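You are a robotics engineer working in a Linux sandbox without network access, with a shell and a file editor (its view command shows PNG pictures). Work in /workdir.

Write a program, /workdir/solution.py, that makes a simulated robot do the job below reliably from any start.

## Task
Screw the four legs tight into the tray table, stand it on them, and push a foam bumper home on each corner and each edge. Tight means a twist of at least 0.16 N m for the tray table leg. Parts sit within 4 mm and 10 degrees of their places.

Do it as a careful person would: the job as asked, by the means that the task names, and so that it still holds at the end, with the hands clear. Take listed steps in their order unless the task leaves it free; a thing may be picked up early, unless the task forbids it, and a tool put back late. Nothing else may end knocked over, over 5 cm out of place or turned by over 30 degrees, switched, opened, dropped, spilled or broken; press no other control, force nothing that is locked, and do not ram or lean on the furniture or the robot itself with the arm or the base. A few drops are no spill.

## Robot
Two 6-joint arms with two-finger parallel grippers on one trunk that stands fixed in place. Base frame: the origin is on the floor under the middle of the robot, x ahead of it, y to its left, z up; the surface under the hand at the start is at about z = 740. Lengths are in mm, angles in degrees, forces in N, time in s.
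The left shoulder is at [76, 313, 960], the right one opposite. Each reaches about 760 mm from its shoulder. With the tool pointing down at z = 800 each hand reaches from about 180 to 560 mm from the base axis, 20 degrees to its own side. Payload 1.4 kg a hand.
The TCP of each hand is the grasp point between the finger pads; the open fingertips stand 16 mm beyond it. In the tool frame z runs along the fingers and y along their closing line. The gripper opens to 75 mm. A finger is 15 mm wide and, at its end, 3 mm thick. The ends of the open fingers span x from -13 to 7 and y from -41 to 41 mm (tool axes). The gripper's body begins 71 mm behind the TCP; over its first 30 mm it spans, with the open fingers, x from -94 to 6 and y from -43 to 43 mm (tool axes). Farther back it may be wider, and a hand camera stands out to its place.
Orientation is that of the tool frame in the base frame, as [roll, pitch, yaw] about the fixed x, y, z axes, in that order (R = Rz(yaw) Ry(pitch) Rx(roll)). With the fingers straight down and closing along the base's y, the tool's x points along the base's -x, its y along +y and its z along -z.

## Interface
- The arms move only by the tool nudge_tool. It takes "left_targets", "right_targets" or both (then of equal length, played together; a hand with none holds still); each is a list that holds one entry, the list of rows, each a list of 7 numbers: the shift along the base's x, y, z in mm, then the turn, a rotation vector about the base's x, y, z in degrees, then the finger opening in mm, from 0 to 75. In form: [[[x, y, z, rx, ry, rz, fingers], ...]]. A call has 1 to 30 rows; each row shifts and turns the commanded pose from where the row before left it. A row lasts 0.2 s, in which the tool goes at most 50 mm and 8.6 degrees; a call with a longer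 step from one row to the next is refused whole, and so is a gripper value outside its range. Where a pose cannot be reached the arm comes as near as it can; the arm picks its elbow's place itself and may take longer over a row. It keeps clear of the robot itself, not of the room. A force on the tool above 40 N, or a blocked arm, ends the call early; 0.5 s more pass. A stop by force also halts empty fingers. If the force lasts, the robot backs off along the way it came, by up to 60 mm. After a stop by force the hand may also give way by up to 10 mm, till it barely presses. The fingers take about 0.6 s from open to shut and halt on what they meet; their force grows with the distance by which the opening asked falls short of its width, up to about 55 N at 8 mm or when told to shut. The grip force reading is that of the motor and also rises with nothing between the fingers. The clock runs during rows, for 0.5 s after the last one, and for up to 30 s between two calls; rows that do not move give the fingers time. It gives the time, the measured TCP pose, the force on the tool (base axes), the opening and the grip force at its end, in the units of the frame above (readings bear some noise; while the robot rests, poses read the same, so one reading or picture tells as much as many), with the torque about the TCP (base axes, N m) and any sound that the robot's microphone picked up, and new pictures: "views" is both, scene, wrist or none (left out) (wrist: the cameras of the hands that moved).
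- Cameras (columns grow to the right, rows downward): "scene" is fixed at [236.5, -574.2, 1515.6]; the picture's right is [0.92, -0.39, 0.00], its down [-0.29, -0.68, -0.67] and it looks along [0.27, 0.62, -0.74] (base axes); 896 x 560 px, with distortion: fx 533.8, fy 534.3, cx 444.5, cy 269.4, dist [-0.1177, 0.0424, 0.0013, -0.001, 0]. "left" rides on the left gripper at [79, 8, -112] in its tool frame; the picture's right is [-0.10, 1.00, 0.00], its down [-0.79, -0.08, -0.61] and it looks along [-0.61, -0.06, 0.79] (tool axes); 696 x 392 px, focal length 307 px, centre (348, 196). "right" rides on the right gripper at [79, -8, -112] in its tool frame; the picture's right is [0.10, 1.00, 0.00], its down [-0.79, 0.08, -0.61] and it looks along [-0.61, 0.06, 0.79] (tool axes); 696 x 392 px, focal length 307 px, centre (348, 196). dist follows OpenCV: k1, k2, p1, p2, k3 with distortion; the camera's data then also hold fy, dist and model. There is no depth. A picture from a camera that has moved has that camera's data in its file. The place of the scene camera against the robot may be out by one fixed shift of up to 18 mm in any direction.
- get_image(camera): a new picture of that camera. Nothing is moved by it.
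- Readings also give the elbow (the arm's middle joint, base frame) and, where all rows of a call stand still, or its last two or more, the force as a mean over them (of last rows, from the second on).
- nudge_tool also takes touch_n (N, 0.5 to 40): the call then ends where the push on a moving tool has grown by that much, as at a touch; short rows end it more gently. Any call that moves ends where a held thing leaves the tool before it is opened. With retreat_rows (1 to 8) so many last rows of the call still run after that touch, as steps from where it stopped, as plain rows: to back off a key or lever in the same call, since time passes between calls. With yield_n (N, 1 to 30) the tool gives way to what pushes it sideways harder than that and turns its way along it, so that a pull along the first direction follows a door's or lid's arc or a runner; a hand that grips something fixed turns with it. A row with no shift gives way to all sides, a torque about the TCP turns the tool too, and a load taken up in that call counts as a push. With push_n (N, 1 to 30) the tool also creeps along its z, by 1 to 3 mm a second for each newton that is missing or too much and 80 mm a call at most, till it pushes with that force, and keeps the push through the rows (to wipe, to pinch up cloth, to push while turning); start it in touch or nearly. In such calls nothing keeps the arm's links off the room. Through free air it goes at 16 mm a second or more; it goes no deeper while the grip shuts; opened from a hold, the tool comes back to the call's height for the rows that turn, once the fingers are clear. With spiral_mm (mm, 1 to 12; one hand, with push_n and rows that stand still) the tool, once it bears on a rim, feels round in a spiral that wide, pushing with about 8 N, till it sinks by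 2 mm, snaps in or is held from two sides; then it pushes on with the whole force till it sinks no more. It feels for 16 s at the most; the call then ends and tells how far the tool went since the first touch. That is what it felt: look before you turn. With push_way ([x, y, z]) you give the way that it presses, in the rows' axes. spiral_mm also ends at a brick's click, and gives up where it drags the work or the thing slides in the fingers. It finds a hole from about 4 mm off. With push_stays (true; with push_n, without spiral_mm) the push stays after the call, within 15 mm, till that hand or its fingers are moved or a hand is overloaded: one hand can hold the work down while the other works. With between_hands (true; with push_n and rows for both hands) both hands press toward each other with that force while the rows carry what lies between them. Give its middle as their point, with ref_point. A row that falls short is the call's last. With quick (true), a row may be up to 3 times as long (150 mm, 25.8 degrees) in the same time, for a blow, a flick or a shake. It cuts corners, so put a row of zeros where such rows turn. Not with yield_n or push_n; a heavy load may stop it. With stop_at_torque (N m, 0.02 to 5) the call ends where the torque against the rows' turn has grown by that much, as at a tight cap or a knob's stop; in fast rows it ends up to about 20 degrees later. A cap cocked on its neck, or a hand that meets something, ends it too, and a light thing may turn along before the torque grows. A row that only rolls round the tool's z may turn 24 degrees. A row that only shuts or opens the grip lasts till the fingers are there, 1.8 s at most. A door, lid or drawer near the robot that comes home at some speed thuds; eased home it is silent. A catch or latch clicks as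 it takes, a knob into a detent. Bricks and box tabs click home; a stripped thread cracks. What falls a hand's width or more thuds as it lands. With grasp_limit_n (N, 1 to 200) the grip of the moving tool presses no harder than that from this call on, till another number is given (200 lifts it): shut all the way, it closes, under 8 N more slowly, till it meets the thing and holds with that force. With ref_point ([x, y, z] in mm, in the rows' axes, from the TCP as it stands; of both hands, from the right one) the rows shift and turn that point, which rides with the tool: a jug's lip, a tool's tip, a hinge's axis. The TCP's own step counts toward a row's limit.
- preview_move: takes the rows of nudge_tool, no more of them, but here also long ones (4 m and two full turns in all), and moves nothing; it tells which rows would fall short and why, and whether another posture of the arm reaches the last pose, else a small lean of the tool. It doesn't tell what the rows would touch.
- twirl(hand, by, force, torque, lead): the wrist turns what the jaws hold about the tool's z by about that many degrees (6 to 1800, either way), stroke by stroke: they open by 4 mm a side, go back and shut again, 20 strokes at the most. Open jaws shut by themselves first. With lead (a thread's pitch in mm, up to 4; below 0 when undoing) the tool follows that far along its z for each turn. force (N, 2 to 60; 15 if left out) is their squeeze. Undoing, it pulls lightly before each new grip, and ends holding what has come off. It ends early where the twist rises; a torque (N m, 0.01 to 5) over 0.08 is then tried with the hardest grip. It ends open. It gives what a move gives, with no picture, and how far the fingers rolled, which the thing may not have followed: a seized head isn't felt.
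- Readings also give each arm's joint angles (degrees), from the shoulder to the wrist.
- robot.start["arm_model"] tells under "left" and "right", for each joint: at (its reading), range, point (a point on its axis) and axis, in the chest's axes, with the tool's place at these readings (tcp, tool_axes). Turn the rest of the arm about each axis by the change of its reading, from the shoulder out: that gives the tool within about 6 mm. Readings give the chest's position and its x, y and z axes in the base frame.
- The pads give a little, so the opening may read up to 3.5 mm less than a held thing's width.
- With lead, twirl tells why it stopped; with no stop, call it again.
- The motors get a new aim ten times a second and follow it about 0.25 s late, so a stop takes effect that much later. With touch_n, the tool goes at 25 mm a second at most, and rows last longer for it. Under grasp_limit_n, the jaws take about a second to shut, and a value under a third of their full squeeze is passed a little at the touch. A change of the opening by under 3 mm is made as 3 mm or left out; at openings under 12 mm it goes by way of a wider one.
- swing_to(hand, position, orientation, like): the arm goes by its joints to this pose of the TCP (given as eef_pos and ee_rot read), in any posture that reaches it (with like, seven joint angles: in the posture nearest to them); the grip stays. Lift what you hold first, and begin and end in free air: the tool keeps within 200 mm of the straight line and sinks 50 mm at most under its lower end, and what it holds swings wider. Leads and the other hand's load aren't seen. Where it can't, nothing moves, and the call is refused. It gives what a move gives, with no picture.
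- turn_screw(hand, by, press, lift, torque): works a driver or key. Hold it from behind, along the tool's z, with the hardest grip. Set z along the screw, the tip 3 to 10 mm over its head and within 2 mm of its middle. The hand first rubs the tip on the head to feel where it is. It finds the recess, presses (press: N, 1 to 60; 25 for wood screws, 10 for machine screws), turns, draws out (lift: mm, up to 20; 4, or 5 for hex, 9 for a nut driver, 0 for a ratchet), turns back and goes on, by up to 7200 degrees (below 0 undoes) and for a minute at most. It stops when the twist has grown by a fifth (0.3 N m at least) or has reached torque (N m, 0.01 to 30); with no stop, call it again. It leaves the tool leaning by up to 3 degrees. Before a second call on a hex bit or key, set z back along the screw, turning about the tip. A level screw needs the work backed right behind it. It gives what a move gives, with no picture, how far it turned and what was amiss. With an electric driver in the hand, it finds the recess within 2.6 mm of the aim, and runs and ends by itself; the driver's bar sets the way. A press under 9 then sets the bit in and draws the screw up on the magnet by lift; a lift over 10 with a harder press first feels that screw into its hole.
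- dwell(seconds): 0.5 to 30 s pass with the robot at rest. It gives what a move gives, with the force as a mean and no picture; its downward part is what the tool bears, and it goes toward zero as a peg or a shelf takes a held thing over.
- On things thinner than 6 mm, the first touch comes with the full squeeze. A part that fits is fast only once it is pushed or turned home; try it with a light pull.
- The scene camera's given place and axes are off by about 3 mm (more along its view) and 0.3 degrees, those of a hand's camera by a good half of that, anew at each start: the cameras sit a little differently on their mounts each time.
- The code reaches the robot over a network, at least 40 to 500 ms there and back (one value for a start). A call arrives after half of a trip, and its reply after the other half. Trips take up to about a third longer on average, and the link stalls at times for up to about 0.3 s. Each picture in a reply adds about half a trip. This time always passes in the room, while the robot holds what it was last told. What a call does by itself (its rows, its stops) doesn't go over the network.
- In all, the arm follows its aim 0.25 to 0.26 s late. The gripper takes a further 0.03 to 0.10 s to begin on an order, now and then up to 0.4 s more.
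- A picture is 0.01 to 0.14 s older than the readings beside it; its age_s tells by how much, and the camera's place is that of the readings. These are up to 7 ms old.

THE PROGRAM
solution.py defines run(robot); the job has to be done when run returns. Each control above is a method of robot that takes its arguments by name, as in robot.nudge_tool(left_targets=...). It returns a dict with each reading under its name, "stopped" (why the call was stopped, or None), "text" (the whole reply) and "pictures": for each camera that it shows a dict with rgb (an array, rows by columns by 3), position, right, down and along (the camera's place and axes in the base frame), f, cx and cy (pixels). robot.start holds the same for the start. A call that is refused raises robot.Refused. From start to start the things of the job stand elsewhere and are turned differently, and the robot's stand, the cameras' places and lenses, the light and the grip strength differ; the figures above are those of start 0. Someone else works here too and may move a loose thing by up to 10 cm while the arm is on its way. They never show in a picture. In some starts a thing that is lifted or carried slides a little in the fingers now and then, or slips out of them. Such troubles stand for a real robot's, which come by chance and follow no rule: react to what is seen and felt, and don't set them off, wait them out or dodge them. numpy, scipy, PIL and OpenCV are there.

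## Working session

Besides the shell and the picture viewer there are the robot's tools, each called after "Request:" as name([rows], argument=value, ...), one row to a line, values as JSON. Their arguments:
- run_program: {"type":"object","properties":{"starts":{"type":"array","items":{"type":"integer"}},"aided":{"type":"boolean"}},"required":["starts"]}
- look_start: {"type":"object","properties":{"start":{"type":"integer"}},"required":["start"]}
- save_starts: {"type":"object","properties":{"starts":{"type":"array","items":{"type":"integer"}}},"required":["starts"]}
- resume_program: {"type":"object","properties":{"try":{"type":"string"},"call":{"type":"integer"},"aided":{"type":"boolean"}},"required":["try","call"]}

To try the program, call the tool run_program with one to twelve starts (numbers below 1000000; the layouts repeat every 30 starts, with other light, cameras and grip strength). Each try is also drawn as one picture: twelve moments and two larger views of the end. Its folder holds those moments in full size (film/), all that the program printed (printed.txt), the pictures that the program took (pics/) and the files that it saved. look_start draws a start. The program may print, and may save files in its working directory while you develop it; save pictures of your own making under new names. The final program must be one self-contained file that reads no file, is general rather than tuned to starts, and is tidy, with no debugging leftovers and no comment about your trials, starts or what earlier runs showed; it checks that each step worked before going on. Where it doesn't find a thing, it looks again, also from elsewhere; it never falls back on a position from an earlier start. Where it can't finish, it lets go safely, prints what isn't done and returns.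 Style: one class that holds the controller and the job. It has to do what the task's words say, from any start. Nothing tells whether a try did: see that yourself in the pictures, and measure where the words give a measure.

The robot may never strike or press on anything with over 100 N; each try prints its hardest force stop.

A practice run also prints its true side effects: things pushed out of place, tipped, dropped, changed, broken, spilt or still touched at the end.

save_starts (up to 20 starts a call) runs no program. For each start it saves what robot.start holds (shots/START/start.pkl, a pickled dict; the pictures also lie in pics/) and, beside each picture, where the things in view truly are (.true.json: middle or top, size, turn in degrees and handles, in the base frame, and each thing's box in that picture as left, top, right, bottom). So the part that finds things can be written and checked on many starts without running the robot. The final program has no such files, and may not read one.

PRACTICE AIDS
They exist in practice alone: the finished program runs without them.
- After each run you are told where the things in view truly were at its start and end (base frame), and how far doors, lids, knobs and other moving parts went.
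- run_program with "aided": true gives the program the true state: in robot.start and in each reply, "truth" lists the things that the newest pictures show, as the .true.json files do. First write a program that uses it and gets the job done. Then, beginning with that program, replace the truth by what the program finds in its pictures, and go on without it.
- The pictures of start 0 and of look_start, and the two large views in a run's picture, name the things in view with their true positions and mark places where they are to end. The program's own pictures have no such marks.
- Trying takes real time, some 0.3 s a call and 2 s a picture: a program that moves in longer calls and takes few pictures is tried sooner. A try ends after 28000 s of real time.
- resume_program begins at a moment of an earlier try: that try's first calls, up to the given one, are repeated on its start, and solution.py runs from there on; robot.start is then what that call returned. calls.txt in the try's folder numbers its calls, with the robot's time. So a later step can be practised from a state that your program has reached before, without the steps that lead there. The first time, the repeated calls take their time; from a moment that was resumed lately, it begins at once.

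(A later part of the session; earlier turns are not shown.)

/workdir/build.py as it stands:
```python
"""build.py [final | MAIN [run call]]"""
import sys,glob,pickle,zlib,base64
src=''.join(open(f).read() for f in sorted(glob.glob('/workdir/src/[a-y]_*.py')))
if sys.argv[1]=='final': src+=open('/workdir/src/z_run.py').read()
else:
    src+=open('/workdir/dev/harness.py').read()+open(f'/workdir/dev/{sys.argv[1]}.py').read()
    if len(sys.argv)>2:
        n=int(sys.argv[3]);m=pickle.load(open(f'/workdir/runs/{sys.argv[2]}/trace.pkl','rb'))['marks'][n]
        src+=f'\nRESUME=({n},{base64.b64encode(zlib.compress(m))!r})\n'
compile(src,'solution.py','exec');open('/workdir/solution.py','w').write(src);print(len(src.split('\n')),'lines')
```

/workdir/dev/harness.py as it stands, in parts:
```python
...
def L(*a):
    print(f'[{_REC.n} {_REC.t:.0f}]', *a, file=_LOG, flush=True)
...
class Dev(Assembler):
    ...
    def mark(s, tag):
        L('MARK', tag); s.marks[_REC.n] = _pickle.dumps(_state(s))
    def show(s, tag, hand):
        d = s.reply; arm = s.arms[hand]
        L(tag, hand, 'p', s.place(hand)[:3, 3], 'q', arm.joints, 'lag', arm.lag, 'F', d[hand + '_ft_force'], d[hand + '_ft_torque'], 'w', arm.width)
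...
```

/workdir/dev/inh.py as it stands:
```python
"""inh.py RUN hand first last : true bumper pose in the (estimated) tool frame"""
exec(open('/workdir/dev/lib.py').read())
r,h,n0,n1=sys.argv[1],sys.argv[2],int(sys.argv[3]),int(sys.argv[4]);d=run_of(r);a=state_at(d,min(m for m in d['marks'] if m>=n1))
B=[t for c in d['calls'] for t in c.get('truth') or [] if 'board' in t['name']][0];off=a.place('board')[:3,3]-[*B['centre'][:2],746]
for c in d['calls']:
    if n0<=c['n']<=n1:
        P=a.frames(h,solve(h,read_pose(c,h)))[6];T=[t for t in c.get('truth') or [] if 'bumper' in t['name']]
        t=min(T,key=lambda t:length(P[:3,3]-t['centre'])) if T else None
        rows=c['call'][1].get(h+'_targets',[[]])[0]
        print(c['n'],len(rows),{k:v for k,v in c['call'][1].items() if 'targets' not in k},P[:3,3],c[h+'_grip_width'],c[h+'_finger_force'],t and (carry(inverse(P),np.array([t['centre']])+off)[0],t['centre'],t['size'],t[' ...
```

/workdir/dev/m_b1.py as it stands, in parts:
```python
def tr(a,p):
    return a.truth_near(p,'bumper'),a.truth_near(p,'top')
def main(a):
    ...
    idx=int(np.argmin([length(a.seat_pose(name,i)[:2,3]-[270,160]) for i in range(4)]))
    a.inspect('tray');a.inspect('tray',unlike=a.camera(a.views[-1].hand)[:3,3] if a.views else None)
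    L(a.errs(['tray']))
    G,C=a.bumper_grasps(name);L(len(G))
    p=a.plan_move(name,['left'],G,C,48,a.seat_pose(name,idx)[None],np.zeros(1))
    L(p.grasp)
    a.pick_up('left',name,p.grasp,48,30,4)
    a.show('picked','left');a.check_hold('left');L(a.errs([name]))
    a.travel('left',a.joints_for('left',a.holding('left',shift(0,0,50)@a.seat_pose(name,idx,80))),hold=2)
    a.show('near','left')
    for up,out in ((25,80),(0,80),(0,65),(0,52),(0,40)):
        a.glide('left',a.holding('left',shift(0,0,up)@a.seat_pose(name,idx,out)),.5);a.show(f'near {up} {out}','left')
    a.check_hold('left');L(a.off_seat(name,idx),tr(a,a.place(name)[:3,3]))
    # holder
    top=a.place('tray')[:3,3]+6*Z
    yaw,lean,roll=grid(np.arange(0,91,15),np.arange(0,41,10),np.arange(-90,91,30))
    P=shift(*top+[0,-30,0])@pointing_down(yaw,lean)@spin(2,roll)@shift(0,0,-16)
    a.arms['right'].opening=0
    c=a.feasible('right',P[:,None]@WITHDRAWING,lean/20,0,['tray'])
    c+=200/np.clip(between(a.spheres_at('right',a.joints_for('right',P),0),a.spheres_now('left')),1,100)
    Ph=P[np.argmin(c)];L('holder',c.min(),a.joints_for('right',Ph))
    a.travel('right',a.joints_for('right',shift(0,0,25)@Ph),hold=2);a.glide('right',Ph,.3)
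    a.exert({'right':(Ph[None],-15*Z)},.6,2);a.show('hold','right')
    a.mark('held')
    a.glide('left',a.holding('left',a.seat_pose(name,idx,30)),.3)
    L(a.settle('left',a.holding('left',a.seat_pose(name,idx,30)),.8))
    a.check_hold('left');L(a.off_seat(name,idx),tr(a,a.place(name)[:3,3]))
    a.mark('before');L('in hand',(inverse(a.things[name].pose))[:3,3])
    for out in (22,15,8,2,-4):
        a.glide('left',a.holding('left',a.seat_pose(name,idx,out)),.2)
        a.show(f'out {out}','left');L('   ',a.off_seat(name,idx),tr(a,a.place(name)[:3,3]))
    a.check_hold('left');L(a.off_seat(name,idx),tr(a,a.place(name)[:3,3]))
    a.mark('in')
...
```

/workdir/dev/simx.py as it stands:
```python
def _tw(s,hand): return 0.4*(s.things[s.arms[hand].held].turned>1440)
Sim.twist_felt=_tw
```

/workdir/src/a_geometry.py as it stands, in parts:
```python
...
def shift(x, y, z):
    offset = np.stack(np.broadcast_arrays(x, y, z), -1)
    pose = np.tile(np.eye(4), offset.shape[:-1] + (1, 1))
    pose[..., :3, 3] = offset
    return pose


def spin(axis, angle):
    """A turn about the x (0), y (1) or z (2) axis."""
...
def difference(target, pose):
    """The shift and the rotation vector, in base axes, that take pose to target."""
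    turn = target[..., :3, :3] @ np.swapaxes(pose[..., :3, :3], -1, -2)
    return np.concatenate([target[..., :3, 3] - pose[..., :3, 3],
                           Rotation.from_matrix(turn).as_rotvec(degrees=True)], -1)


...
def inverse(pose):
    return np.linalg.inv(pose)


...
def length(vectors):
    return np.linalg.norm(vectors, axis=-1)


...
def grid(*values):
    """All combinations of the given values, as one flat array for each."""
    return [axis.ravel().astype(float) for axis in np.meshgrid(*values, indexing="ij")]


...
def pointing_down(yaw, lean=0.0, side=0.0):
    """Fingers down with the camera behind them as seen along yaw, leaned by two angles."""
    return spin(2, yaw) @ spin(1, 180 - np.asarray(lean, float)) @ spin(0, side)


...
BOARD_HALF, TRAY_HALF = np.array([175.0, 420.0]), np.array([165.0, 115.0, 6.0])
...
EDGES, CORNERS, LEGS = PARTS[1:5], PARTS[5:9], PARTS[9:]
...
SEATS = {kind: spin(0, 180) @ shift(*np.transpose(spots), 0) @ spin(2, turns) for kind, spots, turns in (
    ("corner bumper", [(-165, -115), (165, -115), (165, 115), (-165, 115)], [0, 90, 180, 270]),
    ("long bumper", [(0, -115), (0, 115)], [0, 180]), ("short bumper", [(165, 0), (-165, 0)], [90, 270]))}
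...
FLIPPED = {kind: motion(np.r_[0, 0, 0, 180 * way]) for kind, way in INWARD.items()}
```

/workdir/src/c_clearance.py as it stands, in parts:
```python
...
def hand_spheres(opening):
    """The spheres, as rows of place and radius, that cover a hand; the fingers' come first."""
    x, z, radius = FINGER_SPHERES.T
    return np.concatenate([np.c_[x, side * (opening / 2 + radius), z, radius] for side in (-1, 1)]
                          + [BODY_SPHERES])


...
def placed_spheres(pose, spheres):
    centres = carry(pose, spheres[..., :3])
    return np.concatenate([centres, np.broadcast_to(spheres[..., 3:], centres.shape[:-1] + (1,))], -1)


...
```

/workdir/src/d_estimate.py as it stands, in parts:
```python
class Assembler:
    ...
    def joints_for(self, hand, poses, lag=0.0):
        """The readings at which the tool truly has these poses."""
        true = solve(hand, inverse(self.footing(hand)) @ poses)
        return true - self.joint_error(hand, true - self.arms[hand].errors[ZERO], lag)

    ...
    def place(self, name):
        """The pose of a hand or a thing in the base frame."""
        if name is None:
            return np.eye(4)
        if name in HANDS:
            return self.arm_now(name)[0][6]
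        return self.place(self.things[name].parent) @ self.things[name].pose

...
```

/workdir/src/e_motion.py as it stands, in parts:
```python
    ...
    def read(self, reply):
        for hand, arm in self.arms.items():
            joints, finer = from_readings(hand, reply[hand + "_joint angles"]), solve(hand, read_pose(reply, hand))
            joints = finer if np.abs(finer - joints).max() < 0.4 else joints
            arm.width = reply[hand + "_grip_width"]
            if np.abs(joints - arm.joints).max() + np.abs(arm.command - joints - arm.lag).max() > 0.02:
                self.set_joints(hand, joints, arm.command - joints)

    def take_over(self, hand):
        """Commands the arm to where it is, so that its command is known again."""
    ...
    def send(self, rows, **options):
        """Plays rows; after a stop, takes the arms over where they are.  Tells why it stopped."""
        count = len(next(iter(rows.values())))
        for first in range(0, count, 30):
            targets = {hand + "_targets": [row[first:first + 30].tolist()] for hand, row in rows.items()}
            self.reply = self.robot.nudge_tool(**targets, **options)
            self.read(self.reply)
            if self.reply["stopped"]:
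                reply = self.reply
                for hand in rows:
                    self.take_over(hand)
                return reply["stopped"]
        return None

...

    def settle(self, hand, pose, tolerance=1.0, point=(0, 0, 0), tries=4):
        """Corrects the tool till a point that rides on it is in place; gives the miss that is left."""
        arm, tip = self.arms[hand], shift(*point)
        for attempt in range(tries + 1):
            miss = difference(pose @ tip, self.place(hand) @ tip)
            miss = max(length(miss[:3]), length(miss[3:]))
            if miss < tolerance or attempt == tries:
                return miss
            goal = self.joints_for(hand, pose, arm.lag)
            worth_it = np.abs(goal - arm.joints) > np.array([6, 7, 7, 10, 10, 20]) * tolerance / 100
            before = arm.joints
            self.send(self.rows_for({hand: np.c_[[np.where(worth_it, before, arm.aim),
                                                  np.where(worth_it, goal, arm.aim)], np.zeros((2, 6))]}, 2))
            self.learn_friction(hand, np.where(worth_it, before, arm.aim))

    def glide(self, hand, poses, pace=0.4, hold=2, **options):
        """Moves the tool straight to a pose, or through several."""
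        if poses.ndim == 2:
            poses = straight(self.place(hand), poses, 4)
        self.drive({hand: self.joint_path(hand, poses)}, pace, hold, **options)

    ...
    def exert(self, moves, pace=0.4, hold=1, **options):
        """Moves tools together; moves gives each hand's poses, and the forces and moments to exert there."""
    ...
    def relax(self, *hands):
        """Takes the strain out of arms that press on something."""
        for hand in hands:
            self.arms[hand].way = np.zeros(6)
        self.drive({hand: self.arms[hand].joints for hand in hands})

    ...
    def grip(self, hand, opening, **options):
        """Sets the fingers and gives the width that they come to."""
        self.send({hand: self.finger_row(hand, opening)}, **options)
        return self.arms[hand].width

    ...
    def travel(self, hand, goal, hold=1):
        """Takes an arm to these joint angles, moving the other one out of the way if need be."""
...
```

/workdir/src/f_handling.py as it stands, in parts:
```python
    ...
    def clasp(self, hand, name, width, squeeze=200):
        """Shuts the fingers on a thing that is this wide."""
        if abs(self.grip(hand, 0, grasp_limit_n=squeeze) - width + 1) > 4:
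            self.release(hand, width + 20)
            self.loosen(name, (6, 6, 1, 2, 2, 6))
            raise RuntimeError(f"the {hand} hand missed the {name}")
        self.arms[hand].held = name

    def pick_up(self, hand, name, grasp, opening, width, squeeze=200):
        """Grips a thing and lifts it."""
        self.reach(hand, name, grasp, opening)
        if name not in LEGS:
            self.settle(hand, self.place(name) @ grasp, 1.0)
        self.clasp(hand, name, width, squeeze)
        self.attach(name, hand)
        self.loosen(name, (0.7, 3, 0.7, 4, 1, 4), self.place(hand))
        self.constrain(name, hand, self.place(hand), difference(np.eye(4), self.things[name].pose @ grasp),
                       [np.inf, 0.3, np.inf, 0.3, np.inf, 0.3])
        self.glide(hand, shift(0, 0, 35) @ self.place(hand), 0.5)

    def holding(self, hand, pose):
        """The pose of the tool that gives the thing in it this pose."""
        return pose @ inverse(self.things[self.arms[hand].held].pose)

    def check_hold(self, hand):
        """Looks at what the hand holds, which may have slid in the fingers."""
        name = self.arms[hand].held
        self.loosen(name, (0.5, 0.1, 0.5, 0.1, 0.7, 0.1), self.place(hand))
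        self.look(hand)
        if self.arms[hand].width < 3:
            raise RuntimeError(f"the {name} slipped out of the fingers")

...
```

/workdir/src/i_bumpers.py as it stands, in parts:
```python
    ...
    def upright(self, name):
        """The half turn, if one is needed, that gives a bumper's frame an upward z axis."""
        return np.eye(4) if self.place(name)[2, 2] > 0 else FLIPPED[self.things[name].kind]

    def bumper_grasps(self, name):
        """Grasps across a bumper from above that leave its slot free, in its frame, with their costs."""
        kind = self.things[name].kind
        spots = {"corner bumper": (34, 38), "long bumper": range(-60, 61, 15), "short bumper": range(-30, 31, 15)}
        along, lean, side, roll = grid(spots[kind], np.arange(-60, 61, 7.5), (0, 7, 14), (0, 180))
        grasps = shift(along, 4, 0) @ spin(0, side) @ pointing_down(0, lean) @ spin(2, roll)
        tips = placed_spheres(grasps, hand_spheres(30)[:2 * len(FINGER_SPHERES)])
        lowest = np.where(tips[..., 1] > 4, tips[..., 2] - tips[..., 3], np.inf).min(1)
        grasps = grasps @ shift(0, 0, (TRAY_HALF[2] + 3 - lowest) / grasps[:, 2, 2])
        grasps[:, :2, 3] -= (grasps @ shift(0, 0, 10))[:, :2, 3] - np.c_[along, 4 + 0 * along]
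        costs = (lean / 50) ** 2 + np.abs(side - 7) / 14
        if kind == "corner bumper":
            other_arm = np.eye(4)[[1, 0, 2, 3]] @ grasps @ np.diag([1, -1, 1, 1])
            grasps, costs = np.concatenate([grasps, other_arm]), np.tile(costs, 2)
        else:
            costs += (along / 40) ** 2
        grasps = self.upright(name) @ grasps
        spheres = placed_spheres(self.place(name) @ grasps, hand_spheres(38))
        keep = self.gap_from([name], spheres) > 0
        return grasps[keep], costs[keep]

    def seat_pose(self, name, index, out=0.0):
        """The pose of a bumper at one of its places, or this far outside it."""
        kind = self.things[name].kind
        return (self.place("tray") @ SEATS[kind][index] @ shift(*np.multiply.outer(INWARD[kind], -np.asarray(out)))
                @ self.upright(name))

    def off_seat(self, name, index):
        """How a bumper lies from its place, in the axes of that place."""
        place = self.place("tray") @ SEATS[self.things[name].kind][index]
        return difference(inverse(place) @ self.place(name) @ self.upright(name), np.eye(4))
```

```bash
cd /workdir; cat runs/027_start22/log.txt | cut -c1-230; python3 dev/inh.py 027_start22 left 253 275
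```

```text
[249 814]   look right innov 1.3 0.14 
[251 819]   look left innov 1.5 0.26 
[251 819] {'try': (array([-0.2, -1.2,  1. ]), -90.0, 180)}
[251 819] 400
[251 819]   plan corner bumper 1 left 1.7 slant 17 at [40.6  2.8 22.5] to [272.4 157.  884.8] [0. 0. 1.]
[251 819] [[-1.   0.  -0.3 40.6]
 [-0.   1.   0.1  2.8]
 [ 0.3  0.1 -1.  22.5]
 [ 0.   0.   0.   1. ]]
[251 819] MARK pick_up left corner bumper 1 48 30 4
[253 825]   look left innov 1.9 0.42 
[255 829]   settle left 0.83 calls 1
[256 832]   grip left 0 -> 23.0 6.4
[257 834] FAILED pick_up the left hand missed the corner bumper 1
[257 834] Traceback (most recent call last):
  File "solution.py", line 2143, in run
    try: main(a)
         ~~~~^^^
  File "solution.py", line 2160, in main
    a.pick_up('left',name,p.grasp,48,30,4)
    ~~~~~~~~~^^^^^^^^^^^^^^^^^^^^^^^^^^^^^
  File "solution.py", line 2127, in method
    try: return getattr(Assembler, name)(s, *a, **k)
                ~~~~~~~~~~~~~~~~~~~~~~~~^^^^^^^^^^^^
  File "solution.py", line 1552, in pick_up
    self.clasp(hand, name, width, squeeze)
    ~~~~~~~~~~^^^^^^^^^^^^^^^^^^^^^^^^^^^^
  File "solution.py", line 1544, in clasp
    raise RuntimeError(f"the {hand} hand missed the {name}")
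RuntimeError: the left hand missed the corner bumper 1

[257 834] MARK end
Traceback (most recent call last):
  File "/workdir/dev/inh.py", line 3, in <module>
    r,h,n0,n1=sys.argv[1],sys.argv[2],int(sys.argv[3]),int(sys.argv[4]);d=run_of(r);a=state_at(d,min(m for m in d['marks'] if m>=n1))
                                                                                                 ~~~^^^^^^^^^^^^^^^^^^^^^^^^^^^^^^^^
ValueError: min() iterable argument is empty
```

```bash
cd /workdir; python3 - <<'E'
p='src/f_handling.py';s=open(p).read()
s=s.replace('''        if abs(self.grip(hand, 0, grasp_limit_n=squeeze) - width + 1) > 4:
''','''        opening = width - 3.5 if name in EDGES + CORNERS else 0
        if abs(self.grip(hand, opening, grasp_limit_n=squeeze) - width + 1) > 4:
''')
open(p,'w').write(s)
s=open('dev/m_b1.py').read()
s=s.replace("a.pick_up('left',name,p.grasp,48,30,4)","a.pick_up('left',name,p.grasp,48,30,200)")
open('dev/m_b1.py','w').write(s)
E
python3 dev/sim.py m_b1 025_start22:247; python3 build.py m_b1 025_start22 247
```

```text
== 025_start22:247 calls 33 pics 8 t 60 cpu 1
2197 lines
```

Request:
resume_program(try="025_start22", call=247, aided=true)

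```text
start 22: the program ran to its end; ended at 897 s after 42 calls; force stops 0; side effects: tray top is still touched; tray bumper1 is still touched; picture: runs/028_start22/film.png
truly, at the start (base frame, mm): tray table top middle [360.0, 10.0, 760.0], turned -90.0 degrees; tray table leg middle [498.0, 287.0, 761.0], turned 95.0 degrees; tray table leg middle [468.0, 377.0, 761.0], turned -96.0 degrees; tray table leg middle [446.0, 215.0, 811.0], turned 16.0 degrees; tray table leg middle [507.0, 191.0, 762.0], turned -177.0 degrees; corner bumper middle [321.0, 244.0, 762.0], turned 45.0 degrees; corner bumper middle [321.0, 344.0, 762.0], turned 45.0 degrees; corner bumper middle [231.0, 244.0, 762.0], turned 45.0 degrees; corner bumper middle [231.0, 344.0, 762.0], turned 45.0 degrees; long edge bumper middle [360.0, -211.0, 762.0], turned 0.0 degrees; short edge bumper middle [280.0, -336.0, 762.0], turned 0.0 degrees; long edge bumper middle [360.0, -273.0, 762.0], turned 0.0 degrees; short edge bumper middle [440.0, -336.0, 762.0], turned 0.0 degrees; work board middle [360.0, 10.0, 743.0], turned -90.0 degrees; tray table leaflet middle [710.0, 101.0, 873.0], turned -87.0 degrees
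truly, at the end (base frame, mm): tray table top middle [393.0, -14.0, 876.0], turned -90.0 degrees; tray table leg middle [460.0, 103.0, 811.0], turned -73.0 degrees; tray table leg middle [326.0, 103.0, 811.0], turned 106.0 degrees; corner bumper middle [272.0, 157.0, 887.0], turned -133.0 degrees; corner bumper middle [321.0, 344.0, 762.0], turned 45.0 degrees; corner bumper middle [231.0, 244.0, 762.0], turned 45.0 degrees; corner bumper middle [231.0, 344.0, 762.0], turned 45.0 degrees; long edge bumper middle [360.0, -211.0, 762.0], turned 0.0 degrees; short edge bumper middle [280.0, -336.0, 762.0], turned 0.0 degrees; long edge bumper middle [360.0, -273.0, 762.0], turned 0.0 degrees; work board middle [360.0, 10.0, 743.0], turned -90.0 degrees; tray table leaflet middle [710.0, 101.0, 873.0], turned -87.0 degrees
calls 289 time 896.2 cpu 3 wall 108
```

```bash
cd /workdir; tail -n +10 runs/028_start22/log.txt | cut -c1-230; python3 dev/inh.py 028_start22 left 253 275
```

```text
[251 819] MARK pick_up left corner bumper 1 48 30 200
[253 825]   look left innov 2.0 0.43 
[258 834]   settle left 2.03 calls 4
[259 835] STOPPED stopped in row 1 (left hand): the held thing left the tool; the commanded pose is now the measured one
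[260 836]   grip left 26.5 -> 25.6 2.7
[261 838] picked left p [329.1 278.2 817.5] q [ 12.3  18.5 127.5  39.4  14.1 -76.9] lag [-0.  -1.4 -0.6  0.3  0.4  0.5] F [0.1, 0.2, -0.8] [0.02, 0.01, 0.0] w 25.6
[262 840]   look left innov 0.5 0.16 co1:739/0.80/0.76 co1(array([-2.1,  0.1, -0. ]), 46.0, 94)
[262 840] {'co1': (array([-2.1,  0.1, -0. ]), 46.0, 94)}
[264 850] near left p [215.8 167.8 957.5] q [-61.1  -2.1 113.8  70.7 -10.4  27.3] lag [-0.5  0.8  0.8 -0.3 -0.8 -0.6] F [0.4, 1.2, 0.8] [-0.02, 0.03, -0.02] w 25.6
[265 852] near 25 80 left p [215.1 172.4 933.1] q [-60.8  -1.8 119.3  65.1 -11.   27.8] lag [ 0.4  0.9  0.7 -0.7 -0.8  0.5] F [-1.2, 0.1, 0.5] [0.0, 0.05, 0.01] w 25.6
[266 854] near 0 80 left p [216.5 172.1 907. ] q [-60.7   0.1 123.7  58.8 -11.2  27.5] lag [ 0.5  0.6  0.7 -0.7 -0.7 -0.6] F [0.8, -0.3, 0.4] [0.02, 0.01, -0.04] w 25.6
[267 855] near 0 65 left p [228.7 162.1 907.8] q [-59.4   2.8 120.6  58.5 -11.4  28.8] lag [ 0.3  0.7 -0.8 -0.6 -0.5  0.4] F [-1.2, 1.2, -0.5] [-0.01, 0.05, 0.04] w 25.6
[268 857] near 0 52 left p [236.  151.9 907.3] q [-59.1   5.3 118.   58.3 -11.2  29. ] lag [ 0.7  0.9 -1.   0.6  0.6  0.7] F [-1.8, 2.2, -0.9] [-0.03, -0.01, 0.05] w 25.6
[269 859] near 0 40 left p [245.4 144.2 907.9] q [-58.1   7.7 115.1  58.7 -11.   30.3] lag [ 0.5  1.  -1.   0.7  0.5  0.4] F [-1.6, 1.3, -0.5] [-0.03, -0.02, -0.02] w 28.8
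[270 860]   look left innov 0.8 0.28 co1:697/1.00/1.00 co1(array([-0.8,  1.8,  0.4]), -134.0, 95)
[270 860] [-24.8 -32.1   0.2   0.7   0.    0.1] (([259.0, 163.0, 886.0], -134.0, 95), ([391.0, -13.0, 876.0], -90.0, 180))
[270 860] holder 2.7396666653412476 [ 37.4  36.9  70.7  64.6  -6.9 -19. ]
[273 868] hold right p [392.  -36.5 906.7] q [ 37.7  36.2  72.6  63.1  -6.6 -19.2] lag [0.8 7.6 0.9 2.3 1.  0.9] F [-0.5, 0.1, 18.8] [-0.03, 0.03, 0.06] w 0.0
[273 868] MARK held
[278 876]   settle left 0.81 calls 4
[278 876] 0.8132697095969194
[279 877]   look left innov 0.5 0.12 co1:697/1.00/1.00 co1(array([-0.4,  1.7,  0.6]), -135.0, 95)
[279 877] [-21.3 -21.4  -0.8  -0.3  -0.1   0. ] (([269.0, 160.0, 885.0], -135.0, 95), ([391.0, -13.0, 876.0], -90.0, 180))
[279 877] MARK before
[279 877] in hand [40.6  3.  21.6]
[280 879] out 22 left p [257.3 140.7 908. ] q [-56.1  11.1 111.5  60.4 -10.8  32.6] lag [ 0.7  0.9 -1.6 -0.5 -1.3  0.5] F [-3.5, 1.4, -0.1] [-0.03, 0.05, -0.01] w 29.2
[280 879]     [-22.1 -20.8   0.5  -1.1   1.2  -0.1] (([269.0, 160.0, 886.0], -135.0, 93), ([391.0, -13.0, 876.0], -90.0, 180))
[281 881] out 15 left p [259.3 139.1 907.4] q [-55.8  12.9 109.7  61.6 -10.6  32.7] lag [ 0.6  0.8 -2.2 -3.  -1.7  0.6] F [-4.8, 3.8, -1.8] [0.03, 0.05, 0.0] w 29.2
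[281 881]     [-20.9 -19.3   0.8  -2.    2.2   0.2] (([270.0, 159.0, 886.0], -134.0, 92), ([391.0, -13.0, 876.0], -90.0, 180))
[282 883] out 8 left p [260.7 138.5 907.9] q [-55.4  14.6 107.8  63.3 -10.3  32.8] lag [ 0.5  0.3 -2.6 -5.1 -2.4  0.8] F [-5.8, 4.7, -3.0] [0.08, 0.1, 0.02] w 29.2
[282 883]     [-20.6 -18.6   2.3  -3.2   3.4   0.6] (([270.0, 158.0, 886.0], -134.0, 90), ([391.0, -14.0, 876.0], -90.0, 180))
[283 886] out 2 left p [261.9 137.1 908.6] q [-55.1  15.8 106.2  64.4 -10.   32.9] lag [ 0.3 -0.2 -3.1 -6.7 -3.3  1.2] F [-7.3, 4.7, -4.8] [0.13, 0.21, 0.02] w 29.2
[283 886]     [-19.4 -18.    3.5  -4.1   4.1   0.9] (([271.0, 157.0, 887.0], -134.0, 89), ([392.0, -14.0, 876.0], -90.0, 180))
[284 888] out -4 left p [263.6 137.6 909.1] q [-54.8  16.6 105.3  65.2 -10.1  32.9] lag [ 0.2 -0.3 -4.2 -7.8 -3.8  1.6] F [-6.9, 7.5, -7.0] [0.09, 0.23, 0.02] w 29.2
[284 888]     [-20.  -16.7   4.5  -4.5   4.7   1.3] (([272.0, 157.0, 887.0], -134.0, 88), ([392.0, -14.0, 876.0], -90.0, 180))
[285 889]   look left innov 2.2 0.69 co1:697/1.00/1.00 co1(array([0.2, 1.9, 0.9]), -134.0, 88)
[285 889] [-18.6 -18.5   5.3  -5.    4.4   1.6] (([272.0, 157.0, 887.0], -134.0, 88), ([392.0, -14.0, 876.0], -90.0, 180))
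[285 889] MARK in
[286 891] F 3 left p [261.9 134.  907.8] q [-54.8  16.6 105.4  65.   -9.5  32.8] lag [ 0.5 -0.3 -0.9 -4.9 -1.9  0.4] F [-3.2, 2.3, 0.0] [0.06, 0.09, 0.0] w 29.2
[286 891]     [-16.7 -19.2   4.2  -5.3   3.8   1.6] (([272.0, 157.0, 887.0], -133.0, 88), ([392.0, -14.0, 876.0], -90.0, 180))
[286 891] MARK F
[287 894] F 6 left p [263.2 135.4 908.6] q [-54.6  16.6 105.4  64.8  -9.8  32.9] lag [  0.4  -0.3  -1.4 -11.6  -1.4   0.7] F [-6.0, 5.0, 1.0] [0.15, 0.17, 0.0] w 29.2
[287 894]     [-18.2 -17.9   5.2  -5.    4.1   1.6] (([272.0, 157.0, 887.0], -133.0, 88), ([392.0, -14.0, 876.0], -90.0, 180))
[287 894] MARK F
[289 896]   look left innov 1.6 0.44 co1:695/1.00/1.00 co1(array([0. , 1.3, 0.7]), -133.0, 88)
[289 896] [-18.4 -19.    6.7  -5.1   4.4   1.9] (([272.0, 157.0, 887.0], -133.0, 88), ([393.0, -14.0, 876.0], -90.0, 180))
[289 896] MARK end
253 1 {'views': 'wrist'} [331.9 288.8 827.6] 48.6 0.1 (array([21.5,  3.8, 73.5]), [321.0, 244.0, 762.0], [85.0, 33.0, 60.0], 45.0, 90, [746.0, 779.0])
254 8 {} [326.7 280.5 782.6] 48.6 0.0 (array([23.2,  5. , 27.9]), [321.0, 244.0, 762.0], [85.0, 33.0, 60.0], 45.0, 90, [746.0, 779.0])
255 3 {} [326.3 278.6 783.6] 48.6 0.0 (array([20.7,  4.6, 28.5]), [321.0, 244.0, 762.0], [85.0, 33.0, 60.0], 45.0, 90, [746.0, 779.0])
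256 3 {} [326.4 277.9 783.7] 48.6 0.0 (array([20.1,  4.6, 28.5]), [321.0, 244.0, 762.0], [85.0, 33.0, 60.0], 45.0, 90, [746.0, 779.0])
257 3 {} [329.7 278.4 784.4] 48.6 0.0 (array([20.2,  8. , 29.6]), [321.0, 244.0, 762.0], [85.0, 33.0, 60.0], 45.0, 90, [746.0, 779.0])
258 3 {} [329.7 278.1 785.4] 48.6 0.1 (array([19.7,  7.8, 30.5]), [321.0, 244.0, 762.0], [85.0, 33.0, 60.0], 45.0, 90, [746.0, 779.0])
259 1 {'grasp_limit_n': 200} [329.1 277.8 785.3] 25.6 2.7 (array([20.7,  6.3, 29.5]), [322.0, 243.0, 763.0], [85.0, 33.0, 60.0], 46.0, 94, [743.0, 784.0])
260 0 {'hand': 'left', 'position': [329.70000000000005, 274.19999999999993, 784.9], 'orientation': [178.9, -14.699999999999989, -90.1], 'like': [-12.182520558122771, 23.204449330015954, 0.0, 130.93359511691224, 30.162825252906714, 75.88789302698234, 77.04298787465156]} [329.2 278.3 785.1] 25.6 1.7 (array([21.2,  6.4, 29.5]), [322.0, 243.0, 763.0], [85.0, 33.0, 60.0], 46.0, 94, [743.0, 784.0])
261 6 {} [330.  278.4 818.2] 25.6 2.0 (array([21.1,  6.8, 29.9]), [322.0, 243.0, 796.0], [85.0, 33.0, 60.0], 46.0, 94, [774.0, 818.0])
262 1 {'views': 'wrist'} [330.1 278.4 818.3] 25.6 1.9 (array([21.1,  5.9, 29.8]), [323.0, 243.0, 796.0], [85.0, 33.0, 60.0], 46.0, 94, [774.0, 818.0])
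263 18 {} [259.7 199.7 917.8] 25.6 2.0 (array([19.5,  8.6, 29.8]), [237.0, 202.0, 892.0], [85.0, 33.0, 60.0], -44.0, 95, [871.0, 913.0])
264 20 {} [215.5 167.  957.6] 25.6 1.5 (array([22.6,  9.1, 28.1]), [228.0, 188.0, 936.0], [85.0, 33.0, 60.0], -134.0, 95, [916.0, 956.0])
265 6 {} [215.8 172.4 933.2] 25.6 1.7 (array([21. ,  8.5, 27.6]), [228.0, 192.0, 912.0], [85.0, 33.0, 60.0], -135.0, 95, [892.0, 932.0])
266 6 {} [217.1 172.1 907.2] 25.6 2.3 (array([21.2,  9.3, 27.8]), [230.0, 192.0, 886.0], [85.0, 33.0, 60.0], -134.0, 95, [865.0, 906.0])
267 4 {} [229.4 162.  908.1] 25.6 2.3 (array([21.4,  7.8, 28.5]), [241.0, 182.0, 886.0], [85.0, 33.0, 60.0], -134.0, 95, [866.0, 907.0])
268 4 {} [236.5 151.5 907.4] 25.6 1.9 (array([20.9,  8.7, 28.6]), [249.0, 171.0, 885.0], [85.0, 33.0, 60.0], -134.0, 96, [865.0, 906.0])
269 4 {} [245.9 143.8 908. ] 28.8 19.2 (array([20.7,  8.5, 28. ]), [258.0, 163.0, 886.0], [85.0, 33.0, 60.0], -134.0, 95, [866.0, 906.0])
270 1 {'views': 'wrist'} [246.  143.7 908.1] 29.2 21.6 (array([20.8,  9.3, 28.2]), [259.0, 163.0, 886.0], [85.0, 33.0, 60.0], -134.0, 95, [866.0, 906.0])
271 0 {'quick': True} [246.3 143.6 908.2] 29.2 21.6 (array([20.9,  9.1, 28.3]), [259.0, 163.0, 886.0], [85.0, 33.0, 60.0], -134.0, 95, [866.0, 906.0])
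272 0 {} [246.5 143.7 908.3] 29.2 22.0 (array([20.8,  8.9, 28.4]), [259.0, 163.0, 886.0], [85.0, 33.0, 60.0], -134.0, 95, [866.0, 906.0])
273 0 {} [246.7 143.6 908.4] 29.2 21.8 (array([20.9,  8.7, 28.5]), [259.0, 163.0, 886.0], [85.0, 33.0, 60.0], -134.0, 95, [866.0, 906.0])
274 4 {} [256.4 140.6 907.6] 29.2 21.5 (array([21.2,  8.3, 27.5]), [268.0, 160.0, 886.0], [85.0, 33.0, 60.0], -134.0, 95, [866.0, 905.0])
275 3 {} [256.8 140.9 908.1] 29.2 21.8 (array([20.6,  8. , 28. ]), [268.0, 160.0, 886.0], [85.0, 33.0, 60.0], -134.0, 94, [867.0, 905.0])
```

```bash
cd /workdir; python3 - <<'E'
p='src/e_motion.py';s=open(p).read()
s=s.replace('''    def settle(self, hand, pose, tolerance=1.0, point=(0, 0, 0), tries=4):
        """Corrects the tool till a point that rides on it is in place; gives the miss that is left."""
        arm, tip = self.arms[hand], shift(*point)
        for attempt in range(tries + 1):
            miss = difference(pose @ tip, self.place(hand) @ tip)
            miss = max(length(miss[:3]), length(miss[3:]))
            if miss < tolerance or attempt == tries:
                return miss
            goal = self.joints_for(hand, pose, arm.lag)
            worth_it = np.abs(goal - arm.joints) > np.array([6, 7, 7, 10, 10, 20]) * tolerance / 100
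''','''    def settle(self, hand, pose, tolerances, tries=3):
        """Corrects the tool till it is within these tolerances of a pose; gives the share that it misses by."""
        arm = self.arms[hand]
        for attempt in range(tries + 1):
            miss = np.abs(difference(pose, self.place(hand)) / tolerances).max()
            if miss < 1 or attempt == tries:
                return miss
            goal = self.joints_for(hand, pose, arm.lag)
            worth_it = np.abs(goal - arm.joints) > np.array([0.2, 0.12, 0.12, 0.3, 0.3, 0.5])
''')
s=s.replace('''                for hand in rows:
                    self.take_over(hand)
                return reply["stopped"]''','''                for hand in rows:
                    self.take_over(hand)
                return reply["stopped"]''')
open(p,'w').write(s)
p='src/f_handling.py';s=open(p).read()
s=s.replace("self.settle(hand, self.place(name) @ grasp, 1.0)","self.settle(hand, self.place(name) @ grasp, (4, 4, 1.1, 3, 3, 3))")
open(p,'w').write(s)
p='src/i_bumpers.py';s=open(p).read()
a=s.index("        along, lean, side, roll");b=s.index("        if kind == \"corner bumper\":")
s=s[:a]+'''        along, lean, roll = grid(spots[kind], np.arange(-60, 61, 7.5), (0, 180))
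        grasps = pointing_down(0, lean) @ spin(2, roll)
        tips = placed_spheres(grasps, hand_spheres(30))
        lowest = (tips[..., 2] - tips[..., 3]).min(1)
        grasps = shift(along - 10 * grasps[:, 0, 2], 4, TRAY_HALF[2] + 3 - lowest) @ grasps
        costs = (lean / 50) ** 2
'''+s[b:]
open(p,'w').write(s)
s=open('dev/m_b1.py').read()
a=s.index("    a.travel('left',a.joints_for('left',a.holding('left',shift(0,0,50)");b=s.index("    # holder")
s=s[:a]+'''    G0=inverse(a.upright(name))@inverse(a.things[name].pose);sw=abs(G0[0,1])>.7
    ARM=FLIPPED['corner bumper']@spin(1,180) if sw else np.eye(4)
    def way(along,out,up,tilt):
        seat=a.place('tray')@SEATS['corner bumper'][idx]
        sgn=-1 if sw else 1
        M=shift(sgn*along,-out,up)@shift(0,19,6)@spin(0,-np.asarray(tilt,float))@shift(0,-19,-6)
        return a.holding('left',seat@ARM@M@inverse(ARM)@a.upright(name))
    inw=(a.place('tray')@SEATS['corner bumper'][idx]@ARM)[:3,1];alo=(a.place('tray')@SEATS['corner bumper'][idx]@ARM)[:3,0]*(-1 if sw else 1)
    L('sw',sw,inw,alo)
    a.travel('left',a.joints_for('left',way(-27,32,4,9)),hold=2)
    a.check_hold('left');L(a.off_seat(name,idx),tr(a,a.place(name)[:3,3]))
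'''+s[b:s.index("    a.glide('left',a.holding('left',a.seat_pose(name,idx,30)),.3)")]+'''    a.glide('left',way(-26,24,4,9),.3);a.check_hold('left');L(a.off_seat(name,idx),tr(a,a.place(name)[:3,3]))
    a.mark('before');L('in hand',(inverse(a.things[name].pose))[:3,3])
    for (al,out,up,tilt),(fa,fi,fz) in (((-26,17,4,9),(0,2,0)),((-26,17,0,9),(0,2,-4)),((-26,13,0,5),(0,3,-2)),((-26,6,0,0),(0,3,0)),((-26,0,0,0),(0,3,0)),((-12,0,0,0),(3,1,0)),((0,0,0,0),(4,2,0)),((0,0,0,0),(6,6,0)),((0,0,0,0),(8,8,0))):
        a.exert({'left':(way(al,out,up,tilt)[None],fa*alo+fi*inw+fz*Z)},.25,2)
        a.show(f'{al} {out} {up} {tilt} {fa} {fi} {fz}','left');L('   ',a.off_seat(name,idx),tr(a,a.place(name)[:3,3]));a.mark('step')
    a.relax('left')
    a.check_hold('left');L(a.off_seat(name,idx),tr(a,a.place(name)[:3,3]))
'''
s=s.replace("-15*Z","-20*Z")
open('dev/m_b1.py','w').write(s)
E
python3 dev/sim.py m_b1 025_start22:247 -v | cut -c1-150; python3 build.py m_b1 025_start22 247
```

```text
{}
132
  plan corner bumper 1 left 2.0 slant 15 at [40.6  4.  24.6] to [272.6 156.2 885.3] [0. 0. 1.]
[[-1.   0.  -0.3 40.6]
 [ 0.   1.   0.   4. ]
 [ 0.3  0.  -1.  24.6]
 [ 0.   0.   0.   1. ]]
MARK pick_up left corner bumper 1 48 30 200
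  settle left 0.17 calls 0
  grip left 26.5 -> 26.5 [0, 0, 0]
picked left p [325.7 273.6 823.1] q [ 11.5  10.9 134.4  32.5  14.1 -77.7] lag [ 0.4 -0.6 -2.   1.   0.3  0.6] F [0, 0, 0] [0, 0, 0] w 26.5
{}
sw False [ 1.  0. -0.] [ 0. -1.  0.]
[-27.  -32.9   7.4  -9.   -0.1  -0.1] ('', '')
holder 3.5295147381750565 [34.2 37.1 70.9 64.9 -7.2  7.8]
hold right p [389.6 -40.1 908. ] q [34.4 37.4 71.1 64.7 -7.   7.7] lag [ 0.4  6.2  4.5 -3.   4.  -1.2] F [0, 0, 0] [0, 0, 0] w 0
MARK held
[-26.1 -25.1   7.   -9.    0.   -0.1] ('', '')
MARK before
in hand [39.9  4.  24.7]
-26 17 4 9 0 2 0 left p [262.6 142.4 916.1] q [-50.1  18.6 101.2  71.6  -2.   40.9] lag [ 0.7  1.9 -2.3 -0.7 -2.3  1.1] F [0, 0, 0] [0, 0, 0] w 26.5
    [-26.2 -18.    6.9  -9.    0.   -0. ] ('', '')
MARK step
-26 17 0 9 0 2 -4 left p [262.9 142.4 912.2] q [-50.1  18.9 101.8  70.6  -2.   40.9] lag [ 0.7  2.6 -1.1 -3.2 -0.4  1.2] F [0, 0, 0] [0, 0, 0] w 26.5
    [-26.1 -17.6   3.1  -8.9   0.   -0. ] ('', '')
MARK step
-26 13 0 5 0 3 -2 left p [265.1 142.1 911.4] q [-51.3  16.9 103.8  68.   -4.8  38.9] lag [ 0.4 -0.3 -1.4 -3.  -2.6  0.2] F [0, 0, 0] [0, 0, 0] w 26.5
    [-25.8 -13.8   1.8  -5.   -0.   -0.1] ('', '')
MARK step
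-26 6 0 0 0 3 0 left p [270.4 142.2 910. ] q [-52.4  15.2 105.9  64.7  -8.4  36.8] lag [ 0.4 -0.6 -1.7 -2.1 -3.1  0.2] F [0, 0, 0] [0, 0, 0] w 26.5
    [-25.9  -6.4  -0.   -0.   -0.   -0.1] ('', '')
MARK step
-26 0 0 0 0 3 0 left p [276.5 142.6 909.9] q [-51.4  16.2 105.   64.8  -8.6  37.8] lag [ 0.8  1.9 -2.4 -1.6 -3.   1.4] F [0, 0, 0] [0, 0, 0] w 26.5
    [-26.3  -0.3  -0.1  -0.    0.   -0. ] ('', '')
MARK step
-12 0 0 0 3 1 0 left p [276.6 128.6 909.9] q [-53.3  18.5 101.8  65.7  -8.   36.1] lag [-0.3  1.9 -2.6 -3.2  1.2 -0.3] F [0, 0, 0] [0, 0, 0] w 26.5
    [-12.2  -0.3  -0.1  -0.    0.   -0. ] ('', '')
MARK step
0 0 0 0 4 2 0 left p [276.7 116.6 910. ] q [-54.5  20.6  99.   66.5  -7.7  35. ] lag [-0.3  1.8 -2.9 -5.1  0.8 -0.1] F [0, 0, 0] [0, 0, 0] w 26.5
    [-0.2 -0.4 -0.1 -0.   0.  -0. ] ('', '')
MARK step
0 0 0 0 6 6 0 left p [276.4 116.6 910. ] q [-54.2  20.6  98.9  66.2  -7.9  35.1] lag [  0.5   1.7  -3.8 -11.2  -2.4   2.2] F [0, 0, 0] [0, 0, 0] w 26.
    [-0.2 -0.8 -0.1 -0.1  0.   0. ] ('', '')
MARK step
0 0 0 0 8 8 0 left p [276.7 116.6 910. ] q [-54.2  20.6  98.9  65.9  -8.   35.2] lag [  0.5   1.6  -4.4 -15.   -2.9   2.7] F [0, 0, 0] [0, 0, 0] w 26.
    [-0.2 -0.5 -0.1 -0.   0.  -0. ] ('', '')
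MARK step
[ 3.   3.3 -1.6  0.6 -0.6 -0.2] ('', '')
== 025_start22:247 calls 29 pics 7 t 58 cpu 1
2192 lines
```

Request:
resume_program(try="025_start22", call=247, aided=true)

```text
start 22: the program ran to its end; ended at 884 s after 32 calls; force stops 0; side effects: tray top is still touched; picture: runs/029_start22/film.png
truly, at the start (base frame, mm): tray table top middle [360.0, 10.0, 760.0], turned -90.0 degrees; tray table leg middle [498.0, 287.0, 761.0], turned 95.0 degrees; tray table leg middle [468.0, 377.0, 761.0], turned -96.0 degrees; tray table leg middle [446.0, 215.0, 811.0], turned 16.0 degrees; tray table leg middle [507.0, 191.0, 762.0], turned -177.0 degrees; corner bumper middle [321.0, 244.0, 762.0], turned 45.0 degrees; corner bumper middle [321.0, 344.0, 762.0], turned 45.0 degrees; corner bumper middle [231.0, 244.0, 762.0], turned 45.0 degrees; corner bumper middle [231.0, 344.0, 762.0], turned 45.0 degrees; long edge bumper middle [360.0, -211.0, 762.0], turned 0.0 degrees; short edge bumper middle [280.0, -336.0, 762.0], turned 0.0 degrees; long edge bumper middle [360.0, -273.0, 762.0], turned 0.0 degrees; short edge bumper middle [440.0, -336.0, 762.0], turned 0.0 degrees; work board middle [360.0, 10.0, 743.0], turned -90.0 degrees; tray table leaflet middle [710.0, 101.0, 873.0], turned -87.0 degrees
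truly, at the end (base frame, mm): tray table top middle [391.0, -13.0, 876.0], turned -90.0 degrees; tray table leg middle [458.0, 104.0, 811.0], turned -73.0 degrees; tray table leg middle [324.0, 103.0, 811.0], turned 106.0 degrees; tray table leg middle [325.0, -131.0, 811.0], turned -53.0 degrees; corner bumper middle [255.0, 160.0, 770.0], turned -89.0 degrees; corner bumper middle [321.0, 344.0, 762.0], turned 45.0 degrees; corner bumper middle [231.0, 244.0, 762.0], turned 45.0 degrees; corner bumper middle [231.0, 344.0, 762.0], turned 45.0 degrees; long edge bumper middle [360.0, -211.0, 762.0], turned 0.0 degrees; short edge bumper middle [280.0, -336.0, 762.0], turned 0.0 degrees; long edge bumper middle [360.0, -273.0, 762.0], turned 0.0 degrees; work board middle [360.0, 10.0, 743.0], turned -90.0 degrees; tray table leaflet middle [710.0, 101.0, 873.0], turned -87.0 degrees
calls 279 time 884.0 cpu 3 wall 85
```

```bash
cd /workdir; tail -n +10 runs/029_start22/log.txt | grep -v MARK | cut -c1-230
```

```text
[253 825]   look left innov 1.9 0.38 
[255 829]   settle left 0.5 calls 1
[256 831] STOPPED stopped in row 1 (left hand): the held thing left the tool; the commanded pose is now the measured one
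[257 832]   grip left 26.5 -> 25.6 2.4
[258 834] picked left p [327.7 279.4 818.7] q [ 13.4  12.6 134.3  31.4  15.3 -76. ] lag [-0.1 -1.3 -0.9  0.6  0.3  0.6] F [0.8, -0.6, -0.8] [0.01, -0.02, 0.04] w 25.6
[259 835]   look left innov 0.6 0.2 co1:661/0.74/0.65 co1(array([-1.7, -0.1, -0. ]), 46.0, 91)
[259 835] {'co1': (array([-1.7, -0.1, -0. ]), 46.0, 91)}
[259 835] sw False [ 1.  0. -0.] [ 0. -1.  0.]
[262 849] SOUND heard: thud
[263 850]   look left innov 1.1 0.33 co1:680/0.11/0.02 co1(array([  1. ,  -2.1, 121.7]), -90.0, 131)
[263 850] [-19.6 -31.9   9.3  -9.1  -0.2  -0.1] (([255.0, 160.0, 770.0], -90.0, 131), ([391.0, -13.0, 876.0], -90.0, 180))
[263 850] holder 3.522649644144917 [34.5 37.3 70.8 64.7 -7.2  8. ]
[266 859] hold right p [389.4 -40.3 906.2] q [34.6 37.  72.3 63.7 -6.7  7.5] lag [ 0.7  8.7  2.2 -0.4  3.6 -0.7] F [0.1, -1.2, 25.5] [-0.01, 0.17, 0.02] w 0.0
[268 862]   look left innov 0.7 0.09 co1:705/0.17/0.05 co1(array([  6.6,   2.9, 121. ]), -89.0, 131)
[268 862] [-24.3 -26.1   8.8  -8.9   0.1  -0.5] (([255.0, 160.0, 770.0], -89.0, 131), ([391.0, -13.0, 876.0], -90.0, 180))
[268 862] in hand [40.9  3.  24.2]
[269 864] -26 17 4 9 0 2 0 left p [267.8 144.3 915.8] q [-49.2  17.1 102.7  69.8  -2.1  42.5] lag [ 0.5  1.2 -1.1 -1.  -0.9  0.4] F [-1.8, 1.9, -0.8] [0.02, 0.02, 0.01] w 25.2
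[269 864]     [-27.3 -10.2   8.   -7.7   0.3  -0.9] (([255.0, 160.0, 770.0], -89.0, 131), ([391.0, -13.0, 876.0], -90.0, 180))
[270 866] -26 17 0 9 0 2 -4 left p [273.1 136.6 909.4] q [-49.6  17.8 102.7  67.2  -1.7  42. ] lag [-0.3  1.5  1.3 -2.3  1.  -0.5] F [0.5, 0.6, 6.2] [0.04, -0.03, -0.04] w 25.2
[270 866]     [-18.9  -4.6   0.5  -6.5  -1.3  -0.8] (([255.0, 160.0, 770.0], -89.0, 131), ([391.0, -13.0, 876.0], -90.0, 180))
[271 868] -26 13 0 5 0 3 -2 left p [275.7 137.6 909.1] q [-50.6  15.8 104.8  64.6  -5.   40. ] lag [-0.2 -0.7  0.8 -2.1 -1.1 -0.2] F [1.4, -1.1, 1.9] [0.0, 0.06, 0.01] w 25.2
[271 868]     [-19.9  -0.5   0.   -2.4  -1.   -0.5] (([255.0, 160.0, 770.0], -89.0, 131), ([391.0, -13.0, 876.0], -90.0, 180))
[272 870] -26 6 0 0 0 3 0 left p [285.5 138.4 907.7] q [-51.5  14.3 106.9  60.8  -9.4  38.3] lag [-0.5 -1.4  0.6 -0.8 -0.8 -0.5] F [1.5, -1.8, 0.8] [-0.02, 0.04, -0.02] w 25.2
[272 870]     [-20.7  11.7  -1.5   3.2  -0.8  -0.5] (([255.0, 160.0, 770.0], -89.0, 131), ([391.0, -13.0, 876.0], -90.0, 180))
[273 872] -26 0 0 0 0 3 0 left p [288.9 140.8 909. ] q [-50.3  14.5 106.5  61.   -9.3  39.7] lag [ 0.3  1.3 -1.2  0.1 -1.   0.5] F [-0.6, 2.0, -0.3] [-0.02, -0.01, 0.01] w 25.2
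[273 872]     [-23.1  15.3  -0.2   3.   -0.8  -0.9] (([255.0, 160.0, 770.0], -89.0, 131), ([391.0, -13.0, 876.0], -90.0, 180))
[274 875] -12 0 0 0 3 1 0 left p [282.8 116.  907.3] q [-53.   16.8 103.   61.3  -6.3  37. ] lag [-0.5  1.2 -1.  -1.   1.2 -0.4] F [-1.9, 2.8, 0.7] [0.02, -0.01, -0.02] w 25.2
[274 875]     [ 2.7  7.9 -3.6  1.8 -3.2 -0.2] (([255.0, 160.0, 770.0], -89.0, 131), ([391.0, -13.0, 876.0], -90.0, 180))
[275 877] 0 0 0 0 4 2 0 left p [287.   97.7 907.1] q [-54.2  18.8  99.8  60.8  -5.9  35.9] lag [-0.6  1.2 -0.9 -1.7  0.5 -0.3] F [-1.3, 1.8, -0.3] [0.02, 0.01, 0.0] w 25.6
[275 877]     [21.8 12.4 -5.   2.5 -4.8 -0.3] (([255.0, 160.0, 770.0], -89.0, 131), ([391.0, -13.0, 876.0], -90.0, 180))
[276 880] 0 0 0 0 6 6 0 left p [288.   99.2 908.1] q [-53.7  18.9  99.6  60.8  -6.5  36.5] lag [ 0.5  1.  -1.5 -8.6 -2.5  1.7] F [-6.3, 3.5, 2.8] [0.06, 0.14, -0.01] w 25.9
[276 880]     [20.1 13.5 -3.7  2.6 -4.4 -0.6] (([255.0, 160.0, 770.0], -89.0, 131), ([391.0, -13.0, 876.0], -90.0, 180))
[277 881] 0 0 0 0 8 8 0 left p [287.6 100.  908.4] q [-53.7  18.9  99.6  60.8  -6.6  36.6] lag [  0.5   0.9  -2.2 -12.8  -3.    2.2] F [-6.6, 3.4, 2.6] [0.1, 0.15, -0.04] w 25.9
[277 881]     [19.2 13.2 -3.2  2.5 -4.2 -0.7] (([255.0, 160.0, 770.0], -89.0, 131), ([391.0, -13.0, 876.0], -90.0, 180))
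[279 884]   look left innov 1.2 0.33 co1:677/0.02/0.01 co1(array([ 41.3, -39. , 112.9]), -89.0, 131)
[279 884] [17.7  8.1 -2.5  1.4 -3.8 -0.6] (([255.0, 160.0, 770.0], -89.0, 131), ([391.0, -13.0, 876.0], -90.0, 180))
```

```bash
cd /workdir; python3 - <<'E'
p='src/f_handling.py';s=open(p).read()
s=s.replace("opening = width - 3.5 if name","opening = width - 1.2 if name")
open(p,'w').write(s)
p='src/i_bumpers.py';s=open(p).read()
s=s.replace("TRAY_HALF[2] + 3 - lowest","TRAY_HALF[2] + 2 - lowest")
open(p,'w').write(s)
s=open('dev/m_b1.py').read()
s=s.replace("    # holder","    a.show('popped','left');a.grip('left',25.5)\n    # holder")
open('dev/m_b1.py','w').write(s)
E
python3 dev/sim.py m_b1 025_start22:247 | cut -c1-150; python3 build.py m_b1 025_start22 247
```

```text
== 025_start22:247 calls 30 pics 7 t 59 cpu 1
2193 lines
```

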